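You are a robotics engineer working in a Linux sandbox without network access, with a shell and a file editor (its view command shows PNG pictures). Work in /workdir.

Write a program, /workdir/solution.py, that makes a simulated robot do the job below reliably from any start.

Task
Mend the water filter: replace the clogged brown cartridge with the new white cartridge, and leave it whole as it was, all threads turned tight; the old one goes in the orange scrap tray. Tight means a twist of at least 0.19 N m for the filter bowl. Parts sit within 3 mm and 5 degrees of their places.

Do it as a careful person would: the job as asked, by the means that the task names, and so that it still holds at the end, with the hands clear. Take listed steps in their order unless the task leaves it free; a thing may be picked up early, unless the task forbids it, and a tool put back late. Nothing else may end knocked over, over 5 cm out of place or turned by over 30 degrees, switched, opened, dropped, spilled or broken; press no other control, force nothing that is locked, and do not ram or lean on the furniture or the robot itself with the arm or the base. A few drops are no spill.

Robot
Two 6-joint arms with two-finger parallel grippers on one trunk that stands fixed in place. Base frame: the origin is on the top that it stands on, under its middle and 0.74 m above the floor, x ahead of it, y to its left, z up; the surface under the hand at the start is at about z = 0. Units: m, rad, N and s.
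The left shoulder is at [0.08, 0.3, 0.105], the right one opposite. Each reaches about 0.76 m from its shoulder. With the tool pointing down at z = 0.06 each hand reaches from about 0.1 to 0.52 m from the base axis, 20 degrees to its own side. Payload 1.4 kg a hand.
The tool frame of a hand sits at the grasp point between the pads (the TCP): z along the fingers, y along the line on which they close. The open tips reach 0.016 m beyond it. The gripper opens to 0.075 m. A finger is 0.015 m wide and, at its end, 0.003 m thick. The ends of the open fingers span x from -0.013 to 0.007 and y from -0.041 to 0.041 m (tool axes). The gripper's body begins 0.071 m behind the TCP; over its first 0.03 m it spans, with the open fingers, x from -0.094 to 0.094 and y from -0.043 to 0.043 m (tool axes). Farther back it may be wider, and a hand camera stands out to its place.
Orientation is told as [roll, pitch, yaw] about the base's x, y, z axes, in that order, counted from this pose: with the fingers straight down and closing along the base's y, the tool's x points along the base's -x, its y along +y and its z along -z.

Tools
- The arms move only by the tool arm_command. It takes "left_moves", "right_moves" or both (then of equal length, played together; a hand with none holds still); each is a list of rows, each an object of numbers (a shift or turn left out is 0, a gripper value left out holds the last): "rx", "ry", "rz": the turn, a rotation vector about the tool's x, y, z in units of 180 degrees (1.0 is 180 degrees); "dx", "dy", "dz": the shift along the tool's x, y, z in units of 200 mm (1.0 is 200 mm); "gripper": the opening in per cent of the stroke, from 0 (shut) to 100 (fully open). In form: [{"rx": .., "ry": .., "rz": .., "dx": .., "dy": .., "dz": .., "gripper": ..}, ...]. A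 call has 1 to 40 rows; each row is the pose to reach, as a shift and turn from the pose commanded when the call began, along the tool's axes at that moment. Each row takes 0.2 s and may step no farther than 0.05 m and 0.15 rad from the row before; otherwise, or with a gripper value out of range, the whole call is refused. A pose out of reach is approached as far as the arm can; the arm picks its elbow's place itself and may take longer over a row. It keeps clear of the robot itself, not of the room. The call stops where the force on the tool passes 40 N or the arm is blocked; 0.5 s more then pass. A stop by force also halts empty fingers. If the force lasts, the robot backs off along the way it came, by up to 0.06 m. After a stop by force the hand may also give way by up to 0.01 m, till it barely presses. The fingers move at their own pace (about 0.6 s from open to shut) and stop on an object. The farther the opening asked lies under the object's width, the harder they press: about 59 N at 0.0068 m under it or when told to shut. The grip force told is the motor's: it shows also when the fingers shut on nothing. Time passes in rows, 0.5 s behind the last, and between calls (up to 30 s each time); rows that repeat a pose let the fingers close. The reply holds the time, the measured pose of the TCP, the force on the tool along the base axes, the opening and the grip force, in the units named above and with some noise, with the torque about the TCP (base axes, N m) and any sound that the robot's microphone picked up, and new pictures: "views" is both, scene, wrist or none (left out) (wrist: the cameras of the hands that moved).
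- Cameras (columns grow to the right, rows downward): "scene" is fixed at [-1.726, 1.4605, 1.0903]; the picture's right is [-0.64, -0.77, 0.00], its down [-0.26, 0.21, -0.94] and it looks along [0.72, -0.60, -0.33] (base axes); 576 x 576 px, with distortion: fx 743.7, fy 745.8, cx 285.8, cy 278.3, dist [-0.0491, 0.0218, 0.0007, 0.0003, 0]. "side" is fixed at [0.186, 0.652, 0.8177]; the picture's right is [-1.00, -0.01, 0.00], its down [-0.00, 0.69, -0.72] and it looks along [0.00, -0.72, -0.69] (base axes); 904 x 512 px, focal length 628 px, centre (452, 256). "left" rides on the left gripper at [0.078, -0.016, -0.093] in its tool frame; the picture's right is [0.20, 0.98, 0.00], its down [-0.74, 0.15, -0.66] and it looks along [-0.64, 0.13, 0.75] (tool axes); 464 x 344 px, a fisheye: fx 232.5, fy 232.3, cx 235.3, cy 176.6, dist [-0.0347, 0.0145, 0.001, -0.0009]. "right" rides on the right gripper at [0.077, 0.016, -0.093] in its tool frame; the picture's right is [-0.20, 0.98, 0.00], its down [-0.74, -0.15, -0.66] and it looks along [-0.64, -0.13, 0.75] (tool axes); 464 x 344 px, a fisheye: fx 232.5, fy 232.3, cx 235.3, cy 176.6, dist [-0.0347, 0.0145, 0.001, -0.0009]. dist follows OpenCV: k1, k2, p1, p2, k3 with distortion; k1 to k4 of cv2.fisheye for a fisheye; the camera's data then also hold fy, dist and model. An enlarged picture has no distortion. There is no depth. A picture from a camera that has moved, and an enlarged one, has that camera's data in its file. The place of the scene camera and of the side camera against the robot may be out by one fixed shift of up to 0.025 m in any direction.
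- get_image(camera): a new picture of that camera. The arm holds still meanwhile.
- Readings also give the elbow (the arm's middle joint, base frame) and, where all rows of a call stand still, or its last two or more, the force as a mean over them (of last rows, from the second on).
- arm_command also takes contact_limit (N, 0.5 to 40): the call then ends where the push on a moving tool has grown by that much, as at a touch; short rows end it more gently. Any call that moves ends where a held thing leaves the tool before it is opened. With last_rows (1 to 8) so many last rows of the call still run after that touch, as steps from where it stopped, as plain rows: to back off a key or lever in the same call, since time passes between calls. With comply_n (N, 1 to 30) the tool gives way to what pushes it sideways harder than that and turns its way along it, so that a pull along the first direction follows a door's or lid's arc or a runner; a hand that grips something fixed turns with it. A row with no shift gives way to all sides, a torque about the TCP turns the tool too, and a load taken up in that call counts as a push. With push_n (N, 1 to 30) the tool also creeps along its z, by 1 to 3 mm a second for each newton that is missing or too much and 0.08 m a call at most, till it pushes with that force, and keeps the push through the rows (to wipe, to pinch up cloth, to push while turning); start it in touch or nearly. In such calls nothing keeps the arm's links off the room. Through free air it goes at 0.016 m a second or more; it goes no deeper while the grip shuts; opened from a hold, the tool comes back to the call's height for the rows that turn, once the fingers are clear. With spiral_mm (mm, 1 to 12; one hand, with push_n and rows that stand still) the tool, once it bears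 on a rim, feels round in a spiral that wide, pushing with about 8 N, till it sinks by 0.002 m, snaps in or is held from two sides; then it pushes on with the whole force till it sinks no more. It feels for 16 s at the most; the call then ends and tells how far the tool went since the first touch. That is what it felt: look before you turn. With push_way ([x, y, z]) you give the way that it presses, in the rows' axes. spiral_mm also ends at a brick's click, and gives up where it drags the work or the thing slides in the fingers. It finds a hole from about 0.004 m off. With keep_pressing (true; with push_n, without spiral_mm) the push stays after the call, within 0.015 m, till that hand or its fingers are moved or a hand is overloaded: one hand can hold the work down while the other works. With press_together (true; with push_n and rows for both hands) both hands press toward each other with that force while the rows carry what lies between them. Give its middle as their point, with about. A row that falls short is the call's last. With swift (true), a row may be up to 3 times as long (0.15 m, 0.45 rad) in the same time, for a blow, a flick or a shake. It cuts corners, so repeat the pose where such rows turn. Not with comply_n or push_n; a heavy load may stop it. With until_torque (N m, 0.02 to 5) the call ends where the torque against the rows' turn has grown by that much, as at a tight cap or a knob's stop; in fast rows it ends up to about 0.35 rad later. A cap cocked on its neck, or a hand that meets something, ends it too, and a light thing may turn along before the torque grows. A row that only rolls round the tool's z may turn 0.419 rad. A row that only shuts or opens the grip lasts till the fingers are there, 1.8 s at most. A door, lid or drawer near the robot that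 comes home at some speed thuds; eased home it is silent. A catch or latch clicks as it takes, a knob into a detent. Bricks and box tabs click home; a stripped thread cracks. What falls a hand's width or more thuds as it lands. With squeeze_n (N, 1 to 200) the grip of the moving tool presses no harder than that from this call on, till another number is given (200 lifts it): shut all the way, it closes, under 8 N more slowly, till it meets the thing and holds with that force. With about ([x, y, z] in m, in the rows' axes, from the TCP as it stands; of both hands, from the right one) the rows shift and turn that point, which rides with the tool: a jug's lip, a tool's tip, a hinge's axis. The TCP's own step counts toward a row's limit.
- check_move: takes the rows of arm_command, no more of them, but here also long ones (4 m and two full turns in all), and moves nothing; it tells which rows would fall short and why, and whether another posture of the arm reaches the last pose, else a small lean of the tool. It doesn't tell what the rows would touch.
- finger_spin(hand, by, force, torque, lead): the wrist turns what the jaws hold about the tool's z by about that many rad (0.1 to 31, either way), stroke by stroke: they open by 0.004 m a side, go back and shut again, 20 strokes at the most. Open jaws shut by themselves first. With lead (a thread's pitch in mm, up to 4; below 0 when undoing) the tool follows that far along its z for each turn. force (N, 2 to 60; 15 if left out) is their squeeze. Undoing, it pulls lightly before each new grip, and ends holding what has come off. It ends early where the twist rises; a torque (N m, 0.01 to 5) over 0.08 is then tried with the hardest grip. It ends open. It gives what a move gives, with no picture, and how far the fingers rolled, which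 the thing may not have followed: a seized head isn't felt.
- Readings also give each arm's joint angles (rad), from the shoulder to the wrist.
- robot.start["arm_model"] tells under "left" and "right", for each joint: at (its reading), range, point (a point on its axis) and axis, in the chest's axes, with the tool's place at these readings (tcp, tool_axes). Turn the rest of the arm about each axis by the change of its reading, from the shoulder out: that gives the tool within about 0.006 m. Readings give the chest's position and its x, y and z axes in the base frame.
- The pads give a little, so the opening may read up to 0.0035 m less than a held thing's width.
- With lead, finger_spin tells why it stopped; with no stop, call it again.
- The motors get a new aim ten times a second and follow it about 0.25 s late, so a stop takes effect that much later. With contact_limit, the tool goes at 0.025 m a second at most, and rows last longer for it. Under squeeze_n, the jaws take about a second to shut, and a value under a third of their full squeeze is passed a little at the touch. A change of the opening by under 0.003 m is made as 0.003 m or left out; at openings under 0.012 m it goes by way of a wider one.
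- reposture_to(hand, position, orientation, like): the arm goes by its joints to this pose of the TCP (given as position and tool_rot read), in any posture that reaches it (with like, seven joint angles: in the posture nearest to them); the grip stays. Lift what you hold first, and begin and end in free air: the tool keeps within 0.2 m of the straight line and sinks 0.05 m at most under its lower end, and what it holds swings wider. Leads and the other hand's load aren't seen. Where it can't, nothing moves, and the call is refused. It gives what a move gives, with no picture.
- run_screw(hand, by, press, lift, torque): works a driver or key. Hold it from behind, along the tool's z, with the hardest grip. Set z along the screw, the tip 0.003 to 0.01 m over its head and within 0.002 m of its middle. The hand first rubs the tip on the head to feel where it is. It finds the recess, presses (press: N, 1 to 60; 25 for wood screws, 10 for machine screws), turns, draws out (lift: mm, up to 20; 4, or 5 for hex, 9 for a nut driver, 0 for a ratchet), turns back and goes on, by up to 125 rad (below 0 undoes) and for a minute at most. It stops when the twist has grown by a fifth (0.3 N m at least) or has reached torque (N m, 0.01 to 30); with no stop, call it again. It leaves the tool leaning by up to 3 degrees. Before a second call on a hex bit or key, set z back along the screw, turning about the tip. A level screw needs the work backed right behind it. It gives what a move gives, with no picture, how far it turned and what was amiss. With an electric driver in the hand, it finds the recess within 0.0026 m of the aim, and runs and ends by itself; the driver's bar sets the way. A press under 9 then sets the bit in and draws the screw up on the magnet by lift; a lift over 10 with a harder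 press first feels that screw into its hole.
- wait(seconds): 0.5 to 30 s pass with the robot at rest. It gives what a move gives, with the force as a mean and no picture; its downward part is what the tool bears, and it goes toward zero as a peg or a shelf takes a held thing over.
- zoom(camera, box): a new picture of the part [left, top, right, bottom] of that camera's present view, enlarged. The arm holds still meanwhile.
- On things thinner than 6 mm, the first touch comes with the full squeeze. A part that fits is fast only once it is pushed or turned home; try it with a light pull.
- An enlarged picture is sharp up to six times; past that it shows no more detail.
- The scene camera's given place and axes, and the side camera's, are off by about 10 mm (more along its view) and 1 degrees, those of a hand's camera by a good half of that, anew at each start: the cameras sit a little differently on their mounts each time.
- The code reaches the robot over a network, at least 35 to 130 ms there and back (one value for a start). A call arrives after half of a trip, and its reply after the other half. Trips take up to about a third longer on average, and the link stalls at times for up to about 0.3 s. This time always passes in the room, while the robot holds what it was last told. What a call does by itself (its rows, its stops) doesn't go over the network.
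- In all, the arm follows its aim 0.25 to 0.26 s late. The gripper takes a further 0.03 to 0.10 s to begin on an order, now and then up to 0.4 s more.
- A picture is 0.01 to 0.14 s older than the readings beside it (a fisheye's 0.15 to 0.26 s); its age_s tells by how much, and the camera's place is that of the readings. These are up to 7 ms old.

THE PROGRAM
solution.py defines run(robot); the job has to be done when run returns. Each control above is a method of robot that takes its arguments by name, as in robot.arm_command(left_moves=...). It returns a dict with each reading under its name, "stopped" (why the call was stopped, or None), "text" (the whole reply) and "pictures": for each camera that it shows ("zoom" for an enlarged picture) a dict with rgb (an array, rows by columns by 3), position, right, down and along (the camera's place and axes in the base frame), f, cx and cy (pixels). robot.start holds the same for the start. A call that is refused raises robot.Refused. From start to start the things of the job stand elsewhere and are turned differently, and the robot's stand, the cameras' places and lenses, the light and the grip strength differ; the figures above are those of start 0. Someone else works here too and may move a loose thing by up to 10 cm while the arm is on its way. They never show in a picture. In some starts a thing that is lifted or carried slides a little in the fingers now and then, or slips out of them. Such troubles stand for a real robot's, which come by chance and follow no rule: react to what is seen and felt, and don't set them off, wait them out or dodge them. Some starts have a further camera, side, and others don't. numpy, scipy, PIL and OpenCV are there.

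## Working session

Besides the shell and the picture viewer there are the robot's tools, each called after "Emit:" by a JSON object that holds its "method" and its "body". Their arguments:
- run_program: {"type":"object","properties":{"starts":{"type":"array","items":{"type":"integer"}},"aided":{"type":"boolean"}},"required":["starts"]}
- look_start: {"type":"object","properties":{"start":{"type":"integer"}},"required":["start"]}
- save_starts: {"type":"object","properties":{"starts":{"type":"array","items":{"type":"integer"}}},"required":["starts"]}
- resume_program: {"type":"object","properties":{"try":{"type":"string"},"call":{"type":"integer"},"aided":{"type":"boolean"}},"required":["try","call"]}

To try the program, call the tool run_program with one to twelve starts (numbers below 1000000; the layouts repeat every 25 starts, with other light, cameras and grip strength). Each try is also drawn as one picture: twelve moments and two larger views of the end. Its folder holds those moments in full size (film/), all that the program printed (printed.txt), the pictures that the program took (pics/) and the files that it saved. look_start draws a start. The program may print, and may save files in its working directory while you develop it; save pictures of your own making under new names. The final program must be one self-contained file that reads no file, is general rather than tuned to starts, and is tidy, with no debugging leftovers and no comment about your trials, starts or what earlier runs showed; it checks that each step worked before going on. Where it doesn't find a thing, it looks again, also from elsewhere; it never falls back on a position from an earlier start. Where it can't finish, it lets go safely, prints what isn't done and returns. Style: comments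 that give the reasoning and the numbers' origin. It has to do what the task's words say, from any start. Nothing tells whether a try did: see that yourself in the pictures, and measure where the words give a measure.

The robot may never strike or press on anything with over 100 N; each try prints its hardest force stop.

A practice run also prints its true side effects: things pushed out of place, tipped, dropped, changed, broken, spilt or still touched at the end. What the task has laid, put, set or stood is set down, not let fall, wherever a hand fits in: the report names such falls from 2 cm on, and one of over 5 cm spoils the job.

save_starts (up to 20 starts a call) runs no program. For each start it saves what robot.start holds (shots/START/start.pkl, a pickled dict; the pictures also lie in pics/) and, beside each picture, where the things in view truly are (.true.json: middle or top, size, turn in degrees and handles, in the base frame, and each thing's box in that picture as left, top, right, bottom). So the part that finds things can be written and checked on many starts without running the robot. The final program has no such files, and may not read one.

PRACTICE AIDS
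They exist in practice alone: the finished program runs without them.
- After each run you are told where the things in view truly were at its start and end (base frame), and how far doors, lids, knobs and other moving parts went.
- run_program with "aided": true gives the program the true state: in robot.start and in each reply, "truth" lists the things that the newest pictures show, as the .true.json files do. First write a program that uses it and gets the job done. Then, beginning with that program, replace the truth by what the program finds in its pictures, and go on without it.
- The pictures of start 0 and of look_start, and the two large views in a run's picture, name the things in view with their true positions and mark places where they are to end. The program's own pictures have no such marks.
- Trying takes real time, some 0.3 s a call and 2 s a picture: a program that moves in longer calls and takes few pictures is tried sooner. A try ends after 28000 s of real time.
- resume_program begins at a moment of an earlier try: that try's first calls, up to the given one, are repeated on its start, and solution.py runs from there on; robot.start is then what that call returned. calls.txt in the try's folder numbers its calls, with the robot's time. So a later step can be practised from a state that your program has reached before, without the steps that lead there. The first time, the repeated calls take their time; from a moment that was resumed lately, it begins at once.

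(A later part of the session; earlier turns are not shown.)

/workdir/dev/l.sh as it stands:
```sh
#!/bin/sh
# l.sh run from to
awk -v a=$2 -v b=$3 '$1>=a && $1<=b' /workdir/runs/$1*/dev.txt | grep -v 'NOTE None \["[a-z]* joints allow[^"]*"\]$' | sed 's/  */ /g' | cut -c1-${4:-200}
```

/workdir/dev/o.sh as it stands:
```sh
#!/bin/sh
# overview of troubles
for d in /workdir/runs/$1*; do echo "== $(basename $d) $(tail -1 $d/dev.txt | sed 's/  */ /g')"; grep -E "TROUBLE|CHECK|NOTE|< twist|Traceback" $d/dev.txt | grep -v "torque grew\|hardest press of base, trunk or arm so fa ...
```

```bash
cd /workdir && sh dev/o.sh 059 200 12
```

```text
== 059_start281  636 866.5 END real 1350 cpu 49
 199 321.0 NOTE stopped in row 16 (left hand): the held thing left the tool; the commanded pose is now the measured one ['heard: thud', 'stopped in row 16 (left hand): the held thing left the tool; th
 199 321.0 ! TROUBLE the left arm was stopped on its way: stopped in row 16 (left hand): the held thing left the tool; the commanded pose is now the measured one
 631 856.3 < twist 0.8087
== 059_start282  902 1169.8 END real 1433 cpu 81
 330 422.1 NOTE stopped in row 6 (left hand): the held thing left the tool; the commanded pose is now the measured one ['heard: thud', 'stopped in row 6 (left hand): the held thing left the tool; the 
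 330 422.1 ! TROUBLE the left arm was stopped on its way: stopped in row 6 (left hand): the held thing left the tool; the commanded pose is now the measured one
 421 562.6 ! TROUBLE the white cartridge stands 0.036 m from where it was seen
 518 694.4 ! TROUBLE the scrap tray stands 0.027 m from where it was seen
 541 718.1 ! TROUBLE the white cartridge stands 0.028 m from where it was seen
 667 837.0 ! TROUBLE the carbon cartridge isn't in sight
 753 960.1 ! TROUBLE the carbon cartridge is nowhere to be seen
 839 1079.6 ! TROUBLE the carbon cartridge is nowhere to be seen
== 059_start283  782 909.6 END real 1412 cpu 48
 777 899.4 < twist 0.5075
== 059_start284  856 992.0 END real 1535 cpu 54
 851 980.3 < twist 0.5766
== 059_start285  735 914.5 END real 1452 cpu 52
 730 904.3 < twist 0.6716
== 059_start286  667 818.4 END real 1288 cpu 46
 662 808.1 < twist 0.4311
== 059_start287  652 914.1 END real 1412 cpu 49
 647 903.7 < twist 0.4209
== 059_start288  888 1084.3 END real 1557 cpu 72
 883 1075.0 < twist 0.4388
== 059_start289 1152 1281.0 END real 1901 cpu 73
 603 656.6 NOTE stopped in row 2 (right hand): the held thing left the tool; the commanded pose is now the measured one ['heard: thud', 'stopped in row 2 (right hand): the held thing left the tool; th
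 605 656.6 ! TROUBLE the brown cartridge can't be made out in the hand
 702 775.8 ! TROUBLE the brown cartridge stands 0.022 m from where it was seen
1147 1269.7 < twist 0.4592
== 059_start290  724 884.5 END real 1338 cpu 49
 353 442.3 ! TROUBLE the white cartridge stands 0.019 m from where it was seen
 719 874.3 < twist 0.5533
== 059_start291  927 1111.5 END real 1561 cpu 59
 922 1100.7 < twist 0.4205
== 059_start292 1059 1330.5 END real 1750 cpu 89
 360 465.7 ! TROUBLE the white cartridge stands 0.051 m from where it was seen
 376 492.0 NOTE None ["left hand out of reach, approached as far as the arm can: row 3 (row 3: the arm would meet the robot's body; short by 0.009 m and 0.0 rad)"]
 376 492.0 ! TROUBLE the left hand was stopped: out of reach
 470 594.0 NOTE stopped in row 3 (left hand): the held thing left the tool; the commanded pose is now the measured one ['stopped in row 3 (left hand): the held thing left the tool; the commanded pose 
 477 602.2 ! TROUBLE the lower mesh can't be made out in the hand
 543 693.9 ! TROUBLE the lower mesh stands 0.012 m from where it was seen
 556 705.4 NOTE stopped in row 2 (left hand): the force on the tool passed its limit at 41 N (the readings are from after the stop); the commanded pose is now the measured one ['stopped in row 2 (left
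 556 705.4 ! TROUBLE the left hand was stopped: stopped in row 2 (left hand): the force on the tool passed its limit at 41 N (the readings are from after the stop); the commanded pose is now the measu
 604 742.3 ! TROUBLE the lower mesh didn't come up
 611 751.7 ! TROUBLE the lower mesh isn't in sight
 635 789.1 ! TROUBLE the lower mesh isn't in sight
 659 827.5 ! TROUBLE the lower mesh isn't in sight
```

```bash
cd /workdir && grep -E "STEP|> (take|stack|set_aside|scrap|pull_apart|lose|seek|inspect)|TROUBLE|< parting" runs/059_start292/dev.txt | sed 's/  */ /g' | cut -c1-170 | head -60
```

```text
 41 84.0 STEP ['bas+bro+low+res+upp+car+str+bow', 'whi'] [None, None]
 247 348.5 STEP ['bas+bro+low+res+upp+car+str+bow', 'whi'] [None, None]
 247 348.5 > take filter bow left h0.070/t37 -1.3003
 269 365.3 < parting bow
 282 375.6 STEP ['bas+bro+low+res+upp+car+str', 'whi'] ['bow', None]
 282 375.6 > set_aside left
 305 398.9 STEP ['bas+bro+low+res+upp+car+str', 'whi', 'bow'] [None, None]
 305 398.9 > take filter res+upp+car+str left h0.016/t30 -1.3007
 331 422.3 < parting res+upp+car+str
 331 422.3 STEP ['bas+bro+low', 'whi', 'bow'] ['res+upp+car+str', None]
 331 422.3 > set_aside left
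 354 454.5 STEP ['bas+bro+low', 'whi', 'bow', 'res+upp+car+str'] [None, None]
 354 454.5 > take white cartridge whi right h0.012/t10 1.3740
 360 465.7 ! TROUBLE the white cartridge stands 0.051 m from where it was seen
 360 465.7 STEP ['bas+bro+low', 'whi', 'bow', 'res+upp+car+str'] [None, None]
 360 465.7 > take white cartridge whi left h0.012/t25 -0.6265
 376 492.0 ! TROUBLE the left hand was stopped: out of reach
 376 492.0 ! TROUBLE the left hand was stopped: out of reach
 379 495.5 STEP ['bas+bro+low', 'whi', 'bow', 'res+upp+car+str'] [None, None]
 379 495.5 > take white cartridge whi left h0.012/t25 -0.7807
 397 509.5 < parting whi
 397 509.5 STEP ['bas+bro+low', 'bow', 'res+upp+car+str'] ['whi', None]
 397 509.5 > set_aside left
 420 541.0 STEP ['bas+bro+low', 'bow', 'res+upp+car+str', 'whi'] [None, None]
 420 541.0 > take filter bro+low left h0.033/t10 -1.3055
 445 570.0 < parting bro+low
 445 570.0 STEP ['bas', 'bow', 'res+upp+car+str', 'whi'] ['bro+low', None]
 445 570.0 > pull_apart left
 477 602.2 ! TROUBLE the lower mesh can't be made out in the hand
 477 602.2 > lose left
 480 605.2 > seek lower mesh
 523 667.1 STEP ['bas', 'bow', 'res+upp+car+str', 'whi', 'low'] [None, 'bro']
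 523 667.1 > scrap right 0.4560
 537 685.7 STEP ['bas', 'bow', 'res+upp+car+str', 'whi', 'low'] [None, None]
 537 685.7 > take lower mesh low left h0.008/t36 -0.9751
 543 693.9 ! TROUBLE the lower mesh stands 0.012 m from where it was seen
 543 693.9 STEP ['bas', 'bow', 'res+upp+car+str', 'whi', 'low'] [None, None]
 543 693.9 > take lower mesh low left h0.008/t10 -0.8479
 556 705.4 ! TROUBLE the left hand was stopped: stopped in row 2 (left hand): the force on the tool passed its limit at 41 N (the readings are from after the stop); the c
 556 705.4 ! TROUBLE the left hand was stopped: stopped in row 2 (left hand): the force on the tool passed its limit at 41 N (the readings are from after the stop); the c
 559 708.3 STEP ['bas', 'bow', 'res+upp+car+str', 'whi', 'low'] [None, None]
 559 708.3 > take lower mesh low left h0.008/t10 -0.2413
 585 727.6 < parting None
 604 742.3 ! TROUBLE the lower mesh didn't come up
 607 745.8 STEP ['bas', 'bow', 'res+upp+car+str', 'whi', 'low'] [None, None]
 607 745.8 > take lower mesh low left h0.008/t10 0.8880
 611 751.7 ! TROUBLE the lower mesh isn't in sight
 611 751.7 > seek lower mesh
 631 783.4 STEP ['bas', 'bow', 'res+upp+car+str', 'whi', 'low'] [None, None]
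 631 783.4 > take lower mesh low left h0.008/t25 -0.2215
 635 789.1 ! TROUBLE the lower mesh isn't in sight
 635 789.1 > seek lower mesh
 655 821.8 STEP ['bas', 'bow', 'res+upp+car+str', 'whi', 'low'] [None, None]
 655 821.8 > take lower mesh low left h0.008/t25 -0.2241
 659 827.5 ! TROUBLE the lower mesh isn't in sight
 659 827.5 > seek lower mesh
 679 860.4 STEP ['bas', 'bow', 'res+upp+car+str', 'whi', 'low'] [None, None]
 679 860.4 > take lower mesh low left h0.008/t25 -0.2269
 683 866.1 ! TROUBLE the lower mesh isn't in sight
 683 866.1 > seek lower mesh
```

```bash
cd /workdir && sh dev/l.sh 059_start292 432 482 230
```

```text
 432 559.6 . l n2 p [162.2 -72.3 107.7] aim-p [-1.2 -0.6 2.7] [-0.6 0.4 -0.5] F [ 0.9 -1. -0.5] T [-10.0 -40.0 70.0] gap 75.0 Y25/73
 433 559.6 LOOK l tray(287 -374 14 t0) whit(245 470 16 t0) resi(433 331 16 t0) mesh(433 331 34 t0) carb(434 330 51 t0) brow(164 -70 58 t0) top (434 330 69 t0) bowl(289 275 73 t0 y25) mesh(164 -70 76 t0)
 433 559.6 fit 0.73 L1.05 at [165.5 -78.7 5.6] moved [-0.4 0.3 0.5] lean [-1.2 1.4] <- follow
 434 561.2 . l n4 p [164.0 -75.2 89.9] aim-p [-1.1 -3.0 -0.8] [-0.4 0.6 -0.2] F [ 0.1 -1.3 1.1] T [20.0 10.0 30.0] gap 75.0 Y25/73
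 435 561.2 LOOK l tray(287 -374 14 t0) whit(245 470 16 t0) resi(433 331 16 t0) mesh(433 331 34 t0) carb(434 330 51 t0) brow(164 -70 58 t0) top (434 330 69 t0) bowl(289 275 73 t0 y25) mesh(164 -70 76 t0)
 435 561.2 fit 0.78 L1.02 at [166.0 -79.5 4.7] moved [0.6 -0.8 -0.9] lean [-1.3 1.4] <- follow
 436 562.4 . l n2 p [163.9 -78.6 89.5] aim-p [-2.5 1.3 -0.5] [0.1 0.7 0.3] F [-0.7 5.4 -1.9] T [-60.0 10.0 0.0] gap 75.0 Y25/73
 437 562.4 LOOK l tray(287 -374 14 t0) whit(245 470 16 t0) resi(433 331 16 t0) mesh(433 331 34 t0) carb(434 330 51 t0) brow(164 -70 58 t0) top (434 330 69 t0) bowl(289 275 73 t0 y25) mesh(164 -70 76 t0)
 437 562.4 fit 0.78 L1.00 at [164.5 -78.0 4.7] moved [-1.6 1.5 -0.0] lean [-1.2 1.1] <- follow
 438 563.6 . l n2 p [162.3 -75.8 87.9] aim-p [-2.2 1.8 2.3] [0.0 0.3 0.6] F [-0.3 -0.4 -2. ] T [-20.0 -10.0 -60.0] gap 75.0 Y25/73
 439 563.6 LOOK l tray(287 -374 14 t0) whit(245 470 16 t0) resi(433 331 16 t0) mesh(433 331 34 t0) carb(434 330 51 t0) brow(164 -70 58 t0) top (434 330 69 t0) bowl(289 275 73 t0 y25) mesh(164 -70 76 t0)
 439 563.6 fit 0.81 L1.01 at [163.4 -77.9 5.3] moved [-1.0 0.2 0.6] lean [-1.3 1.0] <- follow
 440 564.7 . l n2 p [160.8 -76.8 89.7] aim-p [-0.5 2.1 2.0] [0.0 0.2 0.8] F [ 1.1 -3.7 1.1] T [-20.0 40.0 -30.0] gap 75.0 Y25/73
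 441 564.7 LOOK l tray(287 -374 14 t0) whit(245 470 16 t0) resi(433 331 16 t0) mesh(433 331 34 t0) carb(434 330 51 t0) brow(164 -70 58 t0) top (434 330 69 t0) bowl(289 275 73 t0 y25) mesh(164 -70 76 t0)
 441 564.7 fit 0.79 L1.01 at [163.1 -79.1 5.4] moved [-0.3 -1.2 0.1] lean [-1.4 1.2] <- follow
 442 566.9 . l n1 g0 30 p [161.6 -76.4 89.9] aim-p [-1.3 1.7 1.8] [-0.0 0.3 0.7] F [ 2. -4.6 0.9] T [-10.0 -10.0 -20.0] gap 53.7 Y25/73
 443 566.9 LOOK l tray(287 -374 14 t0) whit(245 470 16 t0) resi(433 331 16 t0) mesh(433 331 34 t0) carb(434 330 51 t0) brow(164 -70 58 t0) top (434 330 69 t0) bowl(289 275 73 t0 y25) mesh(164 -70 76 t0)
 443 566.9 fit 0.81 L0.95 at [164.0 -78.6 5.3] moved [0.9 0.5 -0.1] lean [-1.1 1.3] <- follow
 444 570.0 . l n12 p [159.4 -75.8 136.2] aim-p [-0.4 2.0 -1.9] [0.4 0.2 0.6] F [-0.7 6.8 -2.9] T [-40.0 10.0 -30.0] gap 52.7 Y25/73
 445 570.0 LOOK l tray(287 -374 14 t0) whit(245 470 16 t0) resi(433 331 16 t0) mesh(433 331 34 t0) carb(434 330 51 t0) top (434 330 69 t0) bowl(289 275 73 t0 y25) brow(162 -69 96 t0) mesh(162 -69 114 t0)
 445 570.0 > parting filter bro+low 
 445 570.0 fit 0.59 L1.10 at [164.4 -77.1 5.4] moved [0.3 1.5 0.1] lean [-0.6 0.6] <- fit
 445 570.0 fit 0.66 L0.33 at [160.3 -75.5 86.2] moved [-0.7 1.4 -7.4] lean [-0.8 0.9] <- fit
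 445 570.0 fit 0.86 L0.68 at [164.3 -77.0 5.5] moved [0.3 1.6 0.1] lean [-0.4 0.5] <- fit
 445 570.0 fit 0.49 L0.24 at [159.7 -74.3 113.0] moved [-0.9 2.1 -5.7] lean [-1.1 1.4] <- fit
 445 570.0 fit 0.68 L0.88 at [164.3 -77.0 5.4] moved [0.3 1.6 0.1] lean [-0.4 0.5] <- fit
 445 570.0 < parting bro+low
 445 570.0 > recover
 445 570.0 STEP ['bas', 'bow', 'res+upp+car+str', 'whi'] ['bro+low', None]
 445 570.0 > pull_apart left
 447 574.7 . l n16 p [160.7 24.8 344.8] aim-p [-1.1 2.8 4.3] [-1.0 -0.1 -0.3] F [-0.1 -1.1 1.5] T [110.0 30.0 40.0] gap 52.7 Y25/73
 448 574.7 LOOK l tray(287 -374 14 t0) whit(245 470 16 t0) resi(433 331 16 t0) mesh(433 331 34 t0) carb(434 330 51 t0) top (434 330 69 t0) bowl(289 275 73 t0 y25) brow(158 -8 335 t88) mesh(159 9 336 t88)
 448 574.7 fit 0.53 L0.32 at [161.1 -21.5 343.0] moved [-0.5 -3.4 -2.1] lean [-0.4 57.3] <- fit
 448 574.7 fit 0.80 L0.33 at [162.1 -27.9 345.4] moved [0.4 -9.8 0.3] lean [-0.6 57.3] <- fit
 449 575.6 . r n1 g100 200 p [321.2 -449.5 331.8] aim-p [-1.4 -0.5 -1.8] [-0.0 0.6 0.2] F [ 0.6 0.1 -0.5] T [-20.0 -30.0 -10.0] gap 75.0 Y25/73
 451 581.1 . r n23 p [163.6 -102.0 330.8] aim-p [-0.8 1.2 0.8] [0.1 -0.1 0.9] F [0.1 1.8 2. ] T [-10.0 40.0 -60.0] gap 75.0 Y25/73
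 452 581.1 LOOK r tray(287 -374 14 t0) whit(245 470 16 t0) resi(433 331 16 t0) mesh(433 331 34 t0) carb(434 330 51 t0) top (434 330 69 t0) bowl(289 275 73 t0 y25) mesh(159 9 335 t88) brow(158 -8 335 t88)
 452 581.1 fit 0.72 L0.44 at [160.5 -22.5 335.5] moved [-1.6 5.4 -9.8] lean [1.1 57.2] <- fit_widely
 452 581.1 fit 0.68 L0.26 at [160.8 -14.8 340.6] moved [-1.0 -11.8 -4.9] lean [0.8 57.2] <- fit_widely
 452 581.1 fit 0.69 L0.26 at [160.8 -14.8 340.6] moved [-19.0 -11.9 -4.9] lean [0.8 57.2] <- fit_widely
 452 581.1 fit 0.67 L0.26 at [160.8 -14.1 341.1] moved [-1.0 -29.2 -4.5] lean [1.0 57.2] <- fit_widely
 452 581.1 fit 0.67 L0.26 at [160.8 -14.4 340.9] moved [-1.0 -11.4 -22.6] lean [0.9 57.2] <- fit_widely
 452 581.1 fit 0.68 L0.26 at [160.8 -14.9 340.6] moved [17.0 -11.9 -4.9] lean [0.8 57.2] <- fit_widely
 452 581.1 fit 0.69 L0.26 at [160.8 -15.3 340.4] moved [-1.0 5.7 -5.2] lean [0.8 57.3] <- fit_widely
 452 581.1 fit 0.53 L0.26 at [160.9 8.5 339.3] moved [-0.9 11.5 11.7] lean [0.1 57.3] <- fit_widely
 452 581.1 > close_in right brown cartridge 0.0750
 453 582.6 . r n3 p [155.8 -95.2 318.8] aim-p [4.0 0.9 -1.5] [0.4 0.2 -1.2] F [ 0.8 -0.1 0.5] T [-40.0 0.0 50.0] gap 75.0 Y25/73
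 454 582.6 LOOK r tray(287 -374 14 t0) whit(245 470 16 t0) resi(433 331 16 t0) mesh(433 331 34 t0) carb(434 330 51 t0) top (434 330 69 t0) bowl(289 275 73 t0 y25) brow(158 -8 334 t87) mesh(159 9 335 t87)
 454 582.6 fit 0.71 L0.44 at [161.5 -23.6 336.9] moved [1.0 -1.0 1.4] lean [1.5 57.2] <- follow
 455 584.1 . r n4 p [161.0 -69.9 325.1] aim-p [1.5 -0.7 -1.0] [-0.3 0.1 -0.8] F [ 1.7 -1.4 -1.1] T [20.0 30.0 40.0] gap 75.0 Y25/73
 456 584.1 LOOK r whit(245 470 16 t0) resi(433 331 16 t0) mesh(433 331 34 t0) carb(434 330 51 t0) top (434 330 69 t0) bowl(289 275 73 t0 y25) brow(158 -8 334 t87) mesh(159 9 335 t87)
 456 584.1 fit 0.70 L0.43 at [161.3 -22.7 338.0] moved [-0.2 0.9 1.1] lean [1.7 57.1] <- follow
 457 585.8 . r n5 p [160.7 -40.0 332.2] aim-p [1.9 -0.6 -0.4] [0.2 -0.5 -0.1] F [ 0.7 -1.1 -2.9] T [80.0 -30.0 60.0] gap 75.0 Y25/73
 458 585.8 LOOK r whit(245 470 16 t0) resi(433 331 16 t0) mesh(433 331 34 t0) carb(434 330 51 t0) top (434 330 69 t0) bowl(289 275 73 t0 y25) brow(158 -8 334 t87) mesh(159 9 335 t87)
 458 585.8 fit 0.58 L0.42 at [159.6 -23.5 340.8] moved [-1.7 -0.8 2.8] lean [1.6 57.1] <- follow
 459 586.9 . r n2 p [160.4 -42.2 335.1] aim-p [-2.8 -0.7 3.6] [0.7 -0.3 0.9] F [-0.9 0. -2.2] T [-70.0 -30.0 -20.0] gap 75.0 Y25/73
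 460 586.9 LOOK r whit(245 470 16 t0) resi(433 331 16 t0) mesh(433 331 34 t0) carb(434 330 51 t0) top (434 330 69 t0) bowl(289 275 73 t0 y25) brow(158 -8 334 t87) mesh(159 9 335 t87)
 460 586.9 fit 0.53 L0.42 at [158.6 -25.2 340.7] moved [-1.0 -1.7 -0.1] lean [1.5 57.1] <- follow
 461 588.0 . r n2 p [158.4 -43.9 336.9] aim-p [-2.9 -0.7 0.6] [0.7 -0.2 1.2] F [-0.9 1.6 3.2] T [-30.0 -10.0 -50.0] gap 75.0 Y25/73
 462 588.0 LOOK r whit(245 470 16 t0) resi(433 331 16 t0) mesh(433 331 34 t0) carb(434 330 51 t0) top (434 330 69 t0) bowl(289 275 73 t0 y25) brow(158 -8 334 t87) mesh(159 9 335 t87)
 462 588.0 fit 0.60 L0.42 at [159.1 -23.8 341.6] moved [0.5 1.4 0.9] lean [1.5 57.1] <- follow
 463 589.5 . r n4 p [158.5 -22.7 340.7] aim-p [1.8 0.2 3.9] [0.6 -1.3 -0.2] F [-0.4 -1.3 -2. ] T [-30.0 90.0 60.0] gap 75.0 Y25/73
 464 589.5 LOOK r whit(245 470 16 t0) resi(433 331 16 t0) mesh(433 331 34 t0) carb(434 330 51 t0) top (434 330 69 t0) bowl(289 275 73 t0 y25) brow(159 -8 334 t87) mesh(159 9 335 t87)
 464 589.5 fit 0.64 L0.42 at [159.4 -23.9 342.5] moved [0.3 -0.1 0.9] lean [1.7 57.1] <- follow
 465 590.6 . r n2 p [159.3 -23.5 342.5] aim-p [0.4 0.2 0.4] [-0.2 -0.6 -0.1] F [ 0.4 0.6 -1.1] T [-50.0 70.0 40.0] gap 75.0 Y25/73
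 466 590.6 LOOK r whit(245 470 16 t0) resi(433 331 16 t0) mesh(433 331 34 t0) carb(434 330 51 t0) top (434 330 69 t0) bowl(289 275 73 t0 y25) brow(159 -8 334 t87) mesh(159 9 335 t87)
 466 590.6 fit 0.68 L0.42 at [159.3 -24.5 342.5] moved [-0.1 -0.6 0.0] lean [1.8 57.1] <- follow
 467 592.2 . r n1 g0 200 p [157.9 -23.3 344.4] aim-p [1.8 -0.0 -1.5] [-0.2 -0.2 -0.4] F [ 0. -0.8 -1. ] T [0.0 10.0 40.0] gap 50.5 Y25/73
 468 593.0 . l n1 g0 200 p [160.3 24.9 345.2] aim-p [-0.7 2.7 3.9] [-0.7 0.1 -0.2] F [-0.4 0. -1.5] T [120.0 -30.0 50.0] gap 52.5 Y25/73
 469 593.0 LOOK r whit(245 470 16 t0) resi(433 331 16 t0) mesh(433 331 34 t0) carb(434 330 51 t0) top (434 330 69 t0) bowl(289 275 73 t0 y25) brow(159 -8 335 t87) mesh(159 9 336 t87)
 469 593.0 fit 0.64 L0.34 at [159.0 -23.8 342.8] moved [-0.3 0.7 0.3] lean [1.7 57.1] <- follow
 470 594.0 NOTE stopped in row 3 (left hand): the held thing left the tool; the commanded pose is now the measured one ['stopped in row 3 (left hand): the held thing left the tool; the commanded pose is now the measured one']
 470 594.0 . l n15 p [161.1 29.6 347.7] aim-p [0.0 0.0 0.0] [0.0 0.0 0.0] F [ 0.3 -1. 0.9] T [70.0 0.0 20.0] gap 0.0 Y25/73
 470 594.0 . r n15 p [160.3 -28.7 347.1] aim-p [0.0 0.0 0.0] [0.0 0.0 0.0] F [0.3 1. 1.7] T [40.0 -50.0 -20.0] gap 50.5 Y25/73
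 471 594.8 . l n1 p [160.9 29.7 347.7] aim-p [0.2 -0.1 0.0] [0.1 0.1 0.1] F [-0.9 0.4 -0.5] T [-10.0 -40.0 40.0] gap 0.0 Y25/73
 471 594.8 . r n1 p [159.9 -28.6 347.0] aim-p [0.4 -0.1 0.1] [0.0 0.0 -0.1] F [-0.9 0.7 0.1] T [30.0 -50.0 -30.0] gap 50.5 Y25/73
 472 598.4 . l n15 p [162.5 59.7 348.8] aim-p [-1.7 -0.1 -1.0] [0.2 0.6 -0.4] F [ 0. -1.8 1.2] T [0.0 -40.0 50.0] gap 0.0 Y25/73
 472 598.4 . r n15 p [161.0 -58.4 343.7] aim-p [-1.5 -0.2 1.4] [0.2 0.1 0.6] F [-0.5 1.7 0.9] T [0.0 -30.0 -70.0] gap 50.5 Y25/73
 473 599.1 . l n1 p [162.2 59.5 348.8] aim-p [0.3 0.2 0.0] [0.0 0.0 0.0] F [ 0.9 -0.2 0.1] T [0.0 20.0 0.0] gap 0.0 Y25/73
 473 599.1 . r n1 p [160.7 -58.3 343.5] aim-p [0.3 -0.1 0.2] [0.1 -0.0 -0.2] F [0.4 1.5 0.2] T [60.0 -50.0 -20.0] gap 50.5 Y25/73
 474 599.9 . l n1 g0 30 p [162.2 59.5 348.8] aim-p [0.3 0.2 0.0] [0.0 0.0 0.0] F [-0.6 -0.3 -0.3] T [-30.0 10.0 10.0] gap 0.0 Y25/73
 475 601.2 . r n1 g0 30 p [159.3 -57.6 343.1] aim-p [1.7 -0.8 0.6] [0.1 -0.2 -0.4] F [ 0.7 -0.2 -0.5] T [-20.0 -10.0 30.0] gap 50.8 Y25/73
 476 602.2 . l n2 p [168.2 89.6 346.5] aim-p [-6.0 0.1 2.4] [0.0 -0.2 -1.7] F [ 0.5 -1.1 2.2] T [-10.0 40.0 -10.0] gap 0.0 Y25/73
 476 602.2 . r n2 p [164.7 -87.1 339.8] aim-p [-4.5 -1.2 1.9] [0.2 -0.4 1.7] F [-0.4 1. 0.9] T [-10.0 50.0 -40.0] gap 50.8 Y25/73
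 477 602.2 LOOK l whit(245 470 16 t0) resi(433 331 16 t0) mesh(433 331 34 t0) carb(434 330 51 t0) top (434 330 69 t0) bowl(289 275 73 t0 y25) brow(164 -74 336 t87) mesh(166 -56 337 t87)
 477 602.2 fit 0.20 L0.19 at [169.1 63.3 348.9] moved [0.2 1.0 1.1] lean [-2.4 57.2] <- fit
 477 602.2 fit 0.17 L0.20 at [168.9 58.5 348.2] moved [-0.0 -3.8 0.3] lean [-2.3 57.1] <- fit
 477 602.2 ! TROUBLE the lower mesh can't be made out in the hand
 477 602.2 > recover
 477 602.2 > lose left
 477 602.2 > withdraw left
 478 603.1 . l n1 p [164.8 89.6 346.1] aim-p [2.4 0.1 0.7] [-0.2 -0.0 0.8] F [-0.2 0.4 1.7] T [-10.0 40.0 0.0] gap 0.0 Y25/73
 479 604.3 . l n1 g100 200 p [165.2 90.1 345.7] aim-p [2.0 -0.4 1.1] [-0.1 0.1 0.3] F [0.3 0.7 0.8] T [0.0 0.0 -50.0] gap 75.0 Y25/73
 480 605.2 . l n2 p [166.4 88.8 346.6] aim-p [2.6 0.4 0.8] [-0.2 -0.0 0.7] F [-0.4 3. -2.5] T [20.0 10.0 -60.0] gap 75.0 Y25/73
 480 605.2 > seek lower mesh
 482 610.6 . l n23 p [322.2 298.6 328.7] aim-p [-2.2 1.4 1.3] [-0.3 0.6 0.9] F [-0.3 -1.1 -3.2] T [-10.0 -50.0 -60.0] gap 75.0 Y25/73
```

```bash
cd /workdir && grep -E "STEP|> (take|stack|set_aside|scrap|pull_apart|lose|seek|inspect)|TROUBLE|< parting" runs/059_start282/dev.txt | sed 's/  */ /g' | cut -c1-170 | head -60; sh dev/l.sh 059_start282 322 336 260;  sh dev/l.sh 059_start282 660 668 260; sh dev/l.sh 059_start282 895 905 260
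```

```text
 41 83.8 STEP ['bas+bro+low+res+upp+car+str+bow', 'whi'] [None, None]
 249 340.1 STEP ['bas+bro+low+res+upp+car+str+bow', 'whi'] [None, None]
 249 340.1 > take filter bow left h0.070/t37 -1.3138
 267 355.6 < parting bow
 286 371.5 STEP ['bas+bro+low+res+upp+car+str', 'whi'] ['bow', None]
 286 371.5 > set_aside left
 308 397.2 STEP ['bas+bro+low+res+upp+car+str', 'whi', 'bow'] [None, None]
 308 397.2 > take filter res+upp+car+str left h0.016/t30 -1.3168
 328 417.3 < parting res+upp+car+str
 328 417.3 STEP ['bas+bro+low', 'whi', 'bow'] ['res+upp+car+str', None]
 328 417.3 > set_aside left
 330 422.1 ! TROUBLE the left arm was stopped on its way: stopped in row 6 (left hand): the held thing left the tool; the commanded pose is now the measured one
 330 422.1 > lose left
 333 425.0 > seek resin cartridge
 353 457.0 > seek carbon cartridge
 416 549.2 STEP ['bas+bro+low', 'whi', 'bow', 'res+upp', 'car+str'] [None, None]
 416 549.2 > take white cartridge whi left h0.012/t25 -0.6670
 421 562.6 ! TROUBLE the white cartridge stands 0.036 m from where it was seen
 421 562.6 STEP ['bas+bro+low', 'whi', 'bow', 'res+upp', 'car+str'] [None, None]
 421 562.6 > take white cartridge whi right h0.012/t10 1.3741
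 440 598.2 < parting whi
 440 598.2 STEP ['bas+bro+low', 'bow', 'res+upp', 'car+str'] [None, 'whi']
 440 598.2 > set_aside right
 462 624.0 STEP ['bas+bro+low', 'bow', 'res+upp', 'car+str', 'whi'] [None, None]
 462 624.0 > take filter bro+low left h0.033/t10 -1.3147
 480 651.2 < parting bro+low
 480 651.2 STEP ['bas', 'bow', 'res+upp', 'car+str', 'whi'] ['bro+low', None]
 480 651.2 > pull_apart left
 513 682.6 STEP ['bas', 'bow', 'res+upp', 'car+str', 'whi'] ['low', 'bro']
 513 682.6 > scrap right -0.6509
 518 694.4 ! TROUBLE the scrap tray stands 0.027 m from where it was seen
 518 694.4 STEP ['bas', 'bow', 'res+upp', 'car+str', 'whi'] ['low', 'bro']
 518 694.4 > scrap right -0.7997
 536 709.0 STEP ['bas', 'bow', 'res+upp', 'car+str', 'whi'] ['low', None]
 536 709.0 > stack left white cartridge -1.4741
 541 718.1 ! TROUBLE the white cartridge stands 0.028 m from where it was seen
 541 718.1 STEP ['bas', 'bow', 'res+upp', 'car+str', 'whi'] ['low', None]
 541 718.1 > stack left white cartridge -1.6852
 583 743.2 STEP ['bas', 'bow', 'res+upp', 'car+str', 'whi+low'] [None, None]
 583 743.2 > take white cartridge whi+low right h0.033/t10 1.2382
 609 771.3 < parting whi+low
 609 771.3 STEP ['bas', 'bow', 'res+upp', 'car+str'] [None, 'whi+low']
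 609 771.3 > stack right filter 1.1667
 625 787.0 > inspect right white cartridge
 627 787.0 STEP ['bas+whi+low', 'bow', 'res+upp', 'car+str'] [None, None]
 627 787.0 > take resin cartridge res+upp left h0.016/t15 0.1504
 645 811.8 < parting res+upp
 645 811.8 STEP ['bas+whi+low', 'bow', 'car+str'] ['res+upp', None]
 645 811.8 > stack left filter -1.3033
 661 829.5 > inspect left resin cartridge
 663 829.5 STEP ['bas+whi+low+res+upp', 'bow', 'car+str'] [None, None]
 663 829.5 > take carbon cartridge car+str left h0.016/t42 -1.4424
 667 837.0 ! TROUBLE the carbon cartridge isn't in sight
 667 837.0 > seek carbon cartridge
 753 960.1 ! TROUBLE the carbon cartridge is nowhere to be seen
 753 960.1 > seek carbon cartridge
 839 1079.6 ! TROUBLE the carbon cartridge is nowhere to be seen
 839 1079.6 > seek carbon cartridge
 902 1169.8 STEP ['bas+whi+low+res+upp', 'bow', 'car+str'] [None, None]
 902 1169.8 STEP ['bas+whi+low+res+upp', 'bow', 'car+str'] [None, None]
 322 410.1 LOOK l tray(222 -350 14 t0) whit(30 -140 16 t0) brow(165 -70 58 t0) bowl(261 232 73 t0 y52) mesh(165 -70 76 t0) resi(165 -71 93 t0) mesh(165 -71 111 t0) carb(166 -71 128 t0) top (166 -71 146 t0)
 322 410.1 fit 0.72 L1.44 at [152.4 -88.8 13.8] moved [-0.5 0.0 -1.1] lean [1.3 3.4] <- follow
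 323 411.7 . l n4 p [154.0 -78.9 115.4] aim-p [-0.0 -1.4 -1.5] [0.0 0.4 0.8] F [ 1.4 -0.1 1.3] T [50.0 30.0 -40.0] gap 75.1 Y52/73
 324 411.7 LOOK l tray(222 -350 14 t0) whit(30 -140 16 t0) brow(165 -70 58 t0) bowl(261 232 73 t0 y52) mesh(165 -70 76 t0) resi(165 -71 93 t0) mesh(165 -71 111 t0) carb(166 -71 128 t0) top (166 -71 146 t0)
 324 411.7 fit 0.74 L1.40 at [152.3 -88.0 13.5] moved [-0.1 0.8 -0.3] lean [1.3 3.5] <- follow
 325 413.9 . l n1 g0 30 p [154.2 -78.7 112.3] aim-p [-0.2 -1.6 1.6] [0.0 0.3 0.4] F [ 1.2 -4.7 0.7] T [60.0 0.0 -50.0] gap 52.9 Y52/73
 326 413.9 LOOK l tray(222 -350 14 t0) whit(30 -140 16 t0) brow(165 -70 58 t0) bowl(261 232 73 t0 y52) mesh(165 -70 76 t0) resi(165 -71 93 t0) mesh(165 -71 111 t0) carb(165 -71 128 t0) top (165 -71 146 t0)
 326 413.9 fit 0.74 L1.13 at [152.2 -87.6 14.0] moved [-0.1 0.4 0.5] lean [1.4 3.7] <- follow
 327 417.3 . l n13 p [155.6 -77.4 159.0] aim-p [-1.3 2.8 -0.6] [0.2 0.3 -0.3] F [ 1.2 -1.5 -2.6] T [-10.0 0.0 0.0] gap 52.9 Y52/73
 328 417.3 LOOK l tray(222 -350 14 t0) whit(30 -140 16 t0) brow(165 -71 58 t0) bowl(261 232 73 t0 y52) mesh(165 -71 76 t0) resi(165 -71 140 t0) mesh(165 -71 158 t0) carb(165 -71 175 t0) top (165 -71 193 t0)
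 328 417.3 > parting filter res+upp+car+str 
 328 417.3 fit 0.56 L1.29 at [153.5 -90.1 14.3] moved [1.3 -2.5 0.4] lean [1.1 4.1] <- fit
 328 417.3 fit 0.76 L0.28 at [156.0 -81.7 138.3] moved [0.0 -0.6 0.1] lean [1.4 4.1] <- fit
 328 417.3 fit 0.79 L0.88 at [153.3 -89.5 14.9] moved [1.1 -1.9 1.0] lean [1.3 3.9] <- fit
 328 417.3 < parting res+upp+car+str
 328 417.3 > recover
 328 417.3 STEP ['bas+bro+low', 'whi', 'bow'] ['res+upp+car+str', None]
 328 417.3 > set_aside left
 330 422.1 NOTE stopped in row 6 (left hand): the held thing left the tool; the commanded pose is now the measured one ['heard: thud', 'stopped in row 6 (left hand): the held thing left the tool; the commanded pose is now the measured one']
 330 422.1 . l n26 p [224.8 31.1 214.2] aim-p [0.0 0.0 0.0] [0.0 0.0 0.0] F [-2.2 2.2 -0.9] T [-20.0 30.0 -10.0] gap 1.3 Y52/73
 330 422.1 ! TROUBLE the left arm was stopped on its way: stopped in row 6 (left hand): the held thing left the tool; the commanded pose is now the measured one
 330 422.1 > recover
 330 422.1 > lose left
 330 422.1 > withdraw left
 331 422.9 . l n1 p [225.0 31.1 214.1] aim-p [-0.2 0.0 0.1] [0.0 0.0 0.0] F [-2.3 2.2 -2.2] T [10.0 -10.0 -10.0] gap 0.5 Y52/73
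 332 424.1 . l n1 g100 200 p [225.3 30.5 215.1] aim-p [-0.5 0.6 -0.9] [0.0 0.0 -0.0] F [-0.7 0.2 -0.8] T [30.0 0.0 10.0] gap 74.5 Y52/73
 333 425.0 . l n2 p [225.3 30.5 215.1] aim-p [-0.5 -0.3 -0.5] [-0.3 -0.1 -0.0] F [0. 0.2 0.5] T [0.0 0.0 -20.0] gap 74.5 Y52/73
 333 425.0 > seek resin cartridge
 335 430.1 . l n22 p [321.4 301.4 331.1] aim-p [-1.4 -1.4 -1.1] [-1.2 0.5 0.2] F [ 0.2 -0.8 0.3] T [70.0 -60.0 30.0] gap 74.5 Y52/73
 660 827.3 . l n1 g100 200 p [153.8 -80.2 110.1] aim-p [0.5 0.1 -0.3] [0.2 -0.0 0.0] F [ 0.5 -1.5 2. ] T [-30.0 20.0 -20.0] gap 74.9
 661 829.5 . l n8 p [151.1 -63.3 165.5] aim-p [0.8 3.0 3.1] [0.1 -0.3 -0.1] F [-0.9 -0.2 -2.5] T [0.0 0.0 -40.0] gap 74.9
 661 829.5 > inspect left resin cartridge
 662 829.5 fit 0.76 L1.35 at [153.7 -88.7 10.7] moved [-3.7 -13.9 10.7] lean [0.9 3.7] <- fit_widely
 662 829.5 fit 0.79 L0.38 at [154.4 -83.3 87.6] moved [-0.5 0.5 0.1] lean [1.8 3.3] <- fit_widely
 663 829.5 fit 0.75 L1.35 at [154.1 -89.9 10.7] moved [-3.3 -15.0 10.7] lean [0.9 3.8] <- fit_widely
 663 829.5 > recover
 663 829.5 STEP ['bas+whi+low+res+upp', 'bow', 'car+str'] [None, None]
 663 829.5 > take carbon cartridge car+str left h0.016/t42 -1.4424
 664 830.9 . l n1 g100 200 p [151.0 -62.9 165.6] aim-p [0.9 2.6 3.0] [0.1 -0.3 -0.1] F [ 1.3 -0.5 -1.6] T [-30.0 30.0 -20.0] gap 74.9
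 666 837.0 . l n24 p [380.4 180.4 82.4] aim-p [-1.6 -0.8 0.5] [-0.3 0.8 -0.2] F [0.2 0.6 1.3] T [80.0 -40.0 30.0] gap 74.9
 667 837.0 fit 0.30 L0.32 at [365.1 113.8 11.7] moved [-21.2 -8.0 11.7] lean [1.1 1.3] <- fit_widely
 667 837.0 fit 0.33 L0.35 at [418.5 125.0 -14.4] moved [14.2 3.2 -14.4] lean [-0.5 -4.1] <- fit_widely
 667 837.0 fit 0.24 L0.36 at [397.5 152.1 -4.4] moved [11.2 12.3 -4.4] lean [-4.2 -2.6] <- fit_widely
 667 837.0 fit 0.33 L0.31 at [364.3 118.9 13.1] moved [-22.0 -2.9 -4.9] lean [3.4 -1.7] <- fit_widely
 667 837.0 fit 0.29 L0.32 at [364.4 109.0 10.6] moved [-3.9 -12.8 10.6] lean [-0.3 1.1] <- fit_widely
 667 837.0 fit 0.28 L0.31 at [364.2 105.5 9.5] moved [-22.1 1.7 9.5] lean [0.9 -0.0] <- fit_widely
 667 837.0 fit 0.25 L0.36 at [399.6 131.3 -13.3] moved [13.3 9.5 4.7] lean [-4.7 -2.0] <- fit_widely
 667 837.0 fit 0.29 L0.36 at [365.0 127.3 -5.8] moved [-6.0 -8.7 -5.8] lean [-0.8 -0.5] <- search
 667 837.0 fit 0.29 L0.33 at [364.1 106.3 10.0] moved [-6.9 40.3 10.0] lean [-0.1 1.7] <- search
 667 837.0 ! TROUBLE the carbon cartridge isn't in sight
 667 837.0 > recover
 667 837.0 > seek carbon cartridge
 896 1162.9 . l n14 p [341.3 450.7 329.4] aim-p [1.2 -0.5 0.6] [-0.5 -0.6 0.3] F [ 1.9 -0.3 2. ] T [10.0 20.0 -10.0] gap 74.9
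 899 1167.0 . l n17 p [146.9 547.5 329.7] aim-p [2.0 -3.2 0.3] [-0.3 -0.6 0.0] F [ 0.9 -0.8 -1.8] T [100.0 70.0 0.0] gap 74.9
 902 1169.8 . l n10 p [317.4 448.4 328.3] aim-p [2.4 1.6 1.7] [0.4 -0.5 0.3] F [ 0.1 -0.1 2.2] T [-40.0 80.0 0.0] gap 74.9
 902 1169.8 STEP ['bas+whi+low+res+upp', 'bow', 'car+str'] [None, None]
 902 1169.8 > recover
 902 1169.8 STEP ['bas+whi+low+res+upp', 'bow', 'car+str'] [None, None]
 902 1169.8 > recover
 902 1169.8 > recover
 902 1169.8 > recover
 902 1169.8 > recover
 902 1169.8 > recover
 902 1169.8 > recover
 902 1169.8 END real 1433 cpu 81
```

View /workdir/runs/059_start282/film.png

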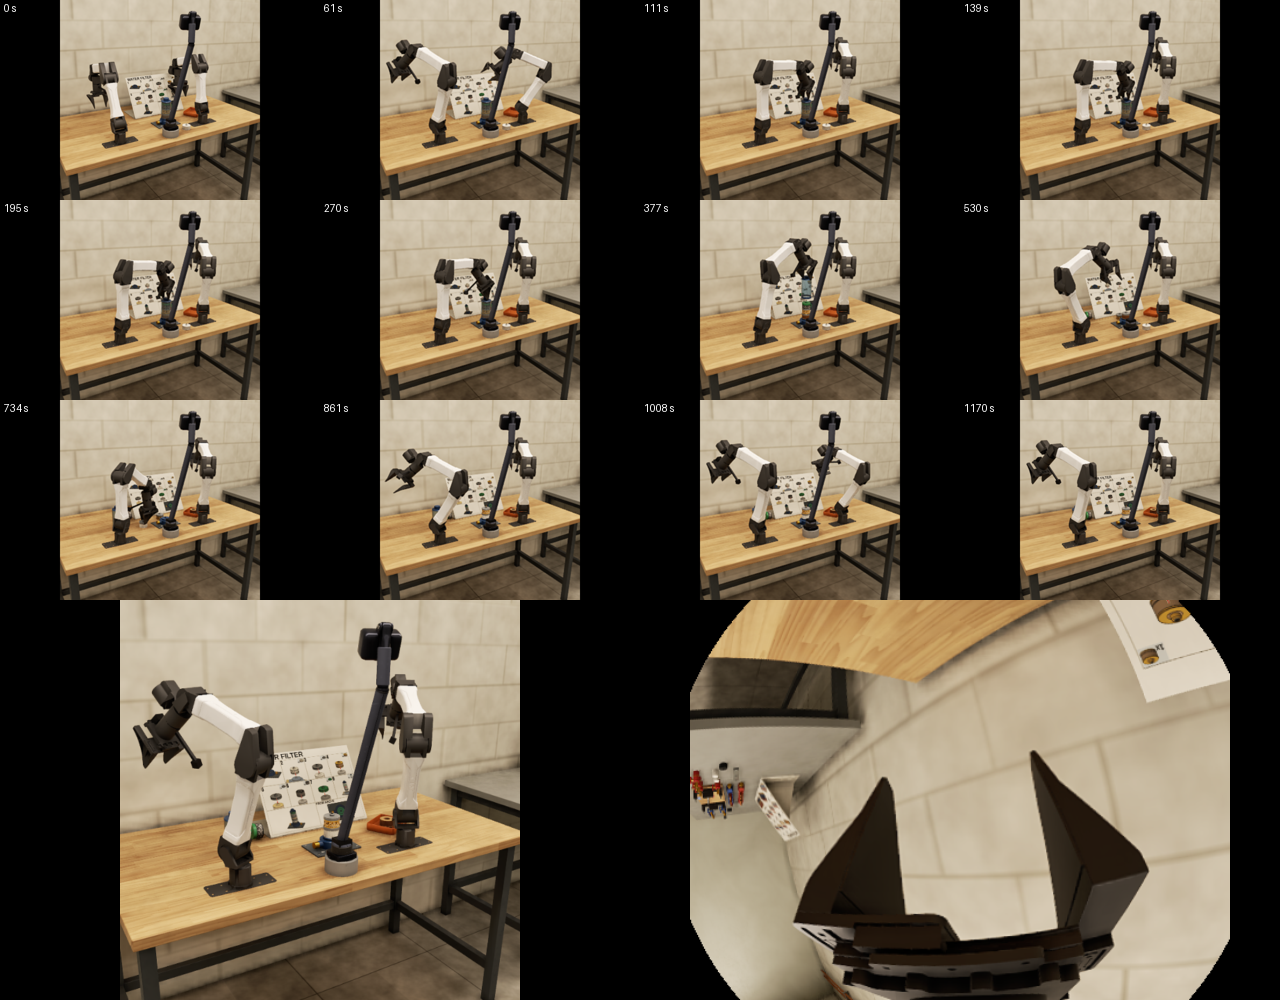

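```bash
cd /workdir && cat dev/q13.py; python3 dev/q13.py 2>&1 | cut -c1-330 | tail -70
```

```text
# all slip-outs in the logs: the context and where the thing ended
import glob,re,sys
n=0
for f in sorted(glob.glob('/workdir/runs/*/dev.txt')):
    if f[14:17]<'024': continue
    L=[re.sub(' +',' ',l) for l in open(f)]; n+=1; step=''; last=-99
    for i,l in enumerate(L):
        if 'STEP' in l: step=L[i+1].strip()[:70] if i+1<len(L) else ''
        if ('left the' in l or 'leaves' in l or 'slipped' in l or 'thud' in l) and i-last>6:
            last=i; nx=next((x for x in L[i:] if 'LOOK' in x),'')
            print(f[14:-8],'|',step,'|',l.strip()[:150],'|',re.findall(r'\w+\(-?\d+ -?\d+ -?\d+ t[1-9]\d+',nx))
print(n)
029_start26 | 262 367.6 > pull_apart right | 291 398.0 NOTE None ['heard: thud', 'hardest press of base, trunk or arm so far: 98 N'] | ['mesh(138 -24 351 t90']
029_start33 | 282 392.6 > pull_apart left | 314 425.6 NOTE stopped in row 2 (right hand): the held thing left the tool; the commanded pose is now the measured one ['heard: thud', 'stopped in row | ['mesh(150 83 353 t89']
030_start37 | 376 494.1 > take white cartridge whi+low left h0.033/t36 -2.8466 | 395 516.1 NOTE stopped in row 3 (left hand): the held thing left the tool; the commanded pose is now the measured one ['stopped in row 3 (left hand):  | []
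031_start67 | 462 646.0 > set_aside left | 491 674.9 NOTE None ['heard: thud, thud'] | ['resi(617 1258 -714 t88', 'carb(161 878 -714 t87', 'mesh(623 1242 -713 t88', 'brow(288 -376 20 t180']
031_start67 | 462 646.0 > set_aside left | 496 679.2 NOTE None ['heard: thud'] | ['resi(617 1258 -714 t88', 'carb(161 878 -714 t87', 'mesh(623 1242 -713 t88', 'brow(288 -376 20 t180']
031_start74 | 688 842.1 > stack right filter 1.6655 | 693 858.2 NOTE None ['heard: thud'] | []
035_start136 | 326 432.1 > set_aside left | 328 439.6 NOTE stopped in row 29 (left hand): the held thing left the tool; the commanded pose is now the measured one ['stopped in row 29 (left hand) | []
036_start171 | 349 437.4 > set_aside left | 354 448.2 NOTE stopped in row 1 (left hand): the held thing left the tool; the commanded pose is now the measured one ['stopped in row 1 (left hand):  | []
041_start184 | 385 475.8 > take filter bro+low left h0.033/t10 -0.0672 | 402 496.3 NOTE stopped in row 5 (left hand): the held thing left the tool; the commanded pose is now the measured one ['stopped in row 5 (left hand):  | []
041_start184 | 528 651.9 > take white cartridge whi+low left h0.033/t10 -1.2627 | 543 664.3 NOTE stopped in row 9 (left hand): the held thing left the tool; the commanded pose is now the measured one ['stopped in row 9 (left hand):  | ['brow(174 -23 20 t180']
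041_start194 | 506 624.2 > stack left filter -0.0943 | 508 626.5 NOTE stopped in row 5 (left hand): the held thing left the tool; the commanded pose is now the measured one ['stopped in row 5 (left hand):  | ['brow(159 -108 20 t180']
050_start238 | 597 720.6 > stack left filter -1.2385 | 632 750.8 NOTE None ['heard: thud'] | ['mesh(185 173 10 t161', 'brow(195 -236 20 t180', 'carb(202 279 26 t88', 'resi(180 170 27 t161', 'mesh(174 168 43 t161', 'whit(168 165 59 t161']
050_start238 | 792 928.1 > stack right filter 0.9091 | 794 931.2 NOTE stopped in row 5 (right hand): the held thing left the tool; the commanded pose is now the measured one ['stopped in row 5 (right hand) | ['mesh(219 188 10 t161', 'brow(195 -236 20 t180', 'carb(202 279 26 t88', 'resi(214 185 27 t161']
051_start238 |  | 538 684.8 NOTE stopped in row 6 (left hand): the held thing left the tool; the commanded pose is now the measured one ['stopped in row 6 (left hand):  | ['mesh(270 113 10 t161', 'brow(195 -236 20 t180', 'whit(266 118 26 t161']
052_start250 | 533 678.5 > stack right filter 0.6093 | 535 681.2 NOTE stopped in row 5 (right hand): the held thing left the tool; the commanded pose is now the measured one ['head pan, tilt: [-0.665, 1.02 | []
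052_start251 | 279 403.7 > pull_apart right | 315 443.8 NOTE None ['heard: thud', 'hardest press of base, trunk or arm so far: 91 N'] | ['brow(150 -53 16 t180', 'mesh(143 -24 352 t91']
054_start264 | 635 774.5 > stack left filter -1.3356 | 637 777.3 NOTE stopped in row 6 (left hand): the held thing left the tool; the commanded pose is now the measured one ['stopped in row 6 (left hand):  | []
055_start278 | 401 534.6 > take filter bro+low left h0.033/t10 -0.1183 | 416 553.6 NOTE stopped in row 7 (left hand): the held thing left the tool; the commanded pose is now the measured one ['stopped in row 7 (left hand):  | []
059_start281 | 197 315.2 > set_aside left | 199 321.0 NOTE stopped in row 16 (left hand): the held thing left the tool; the commanded pose is now the measured one ['heard: thud', 'stopped in row | []
059_start282 | 328 417.3 > set_aside left | 330 422.1 NOTE stopped in row 6 (left hand): the held thing left the tool; the commanded pose is now the measured one ['heard: thud', 'stopped in row  | ['carb(362 111 27 t87']
059_start289 | 574 625.1 > pull_apart left | 603 656.6 NOTE stopped in row 2 (right hand): the held thing left the tool; the commanded pose is now the measured one ['heard: thud', 'stopped in row | ['brow(195 2 16 t180', 'mesh(154 74 353 t90']
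059_start292 | 445 570.0 > pull_apart left | 470 594.0 NOTE stopped in row 3 (left hand): the held thing left the tool; the commanded pose is now the measured one ['stopped in row 3 (left hand):  | ['brow(164 -74 336 t87', 'mesh(166 -56 337 t87']
173
```

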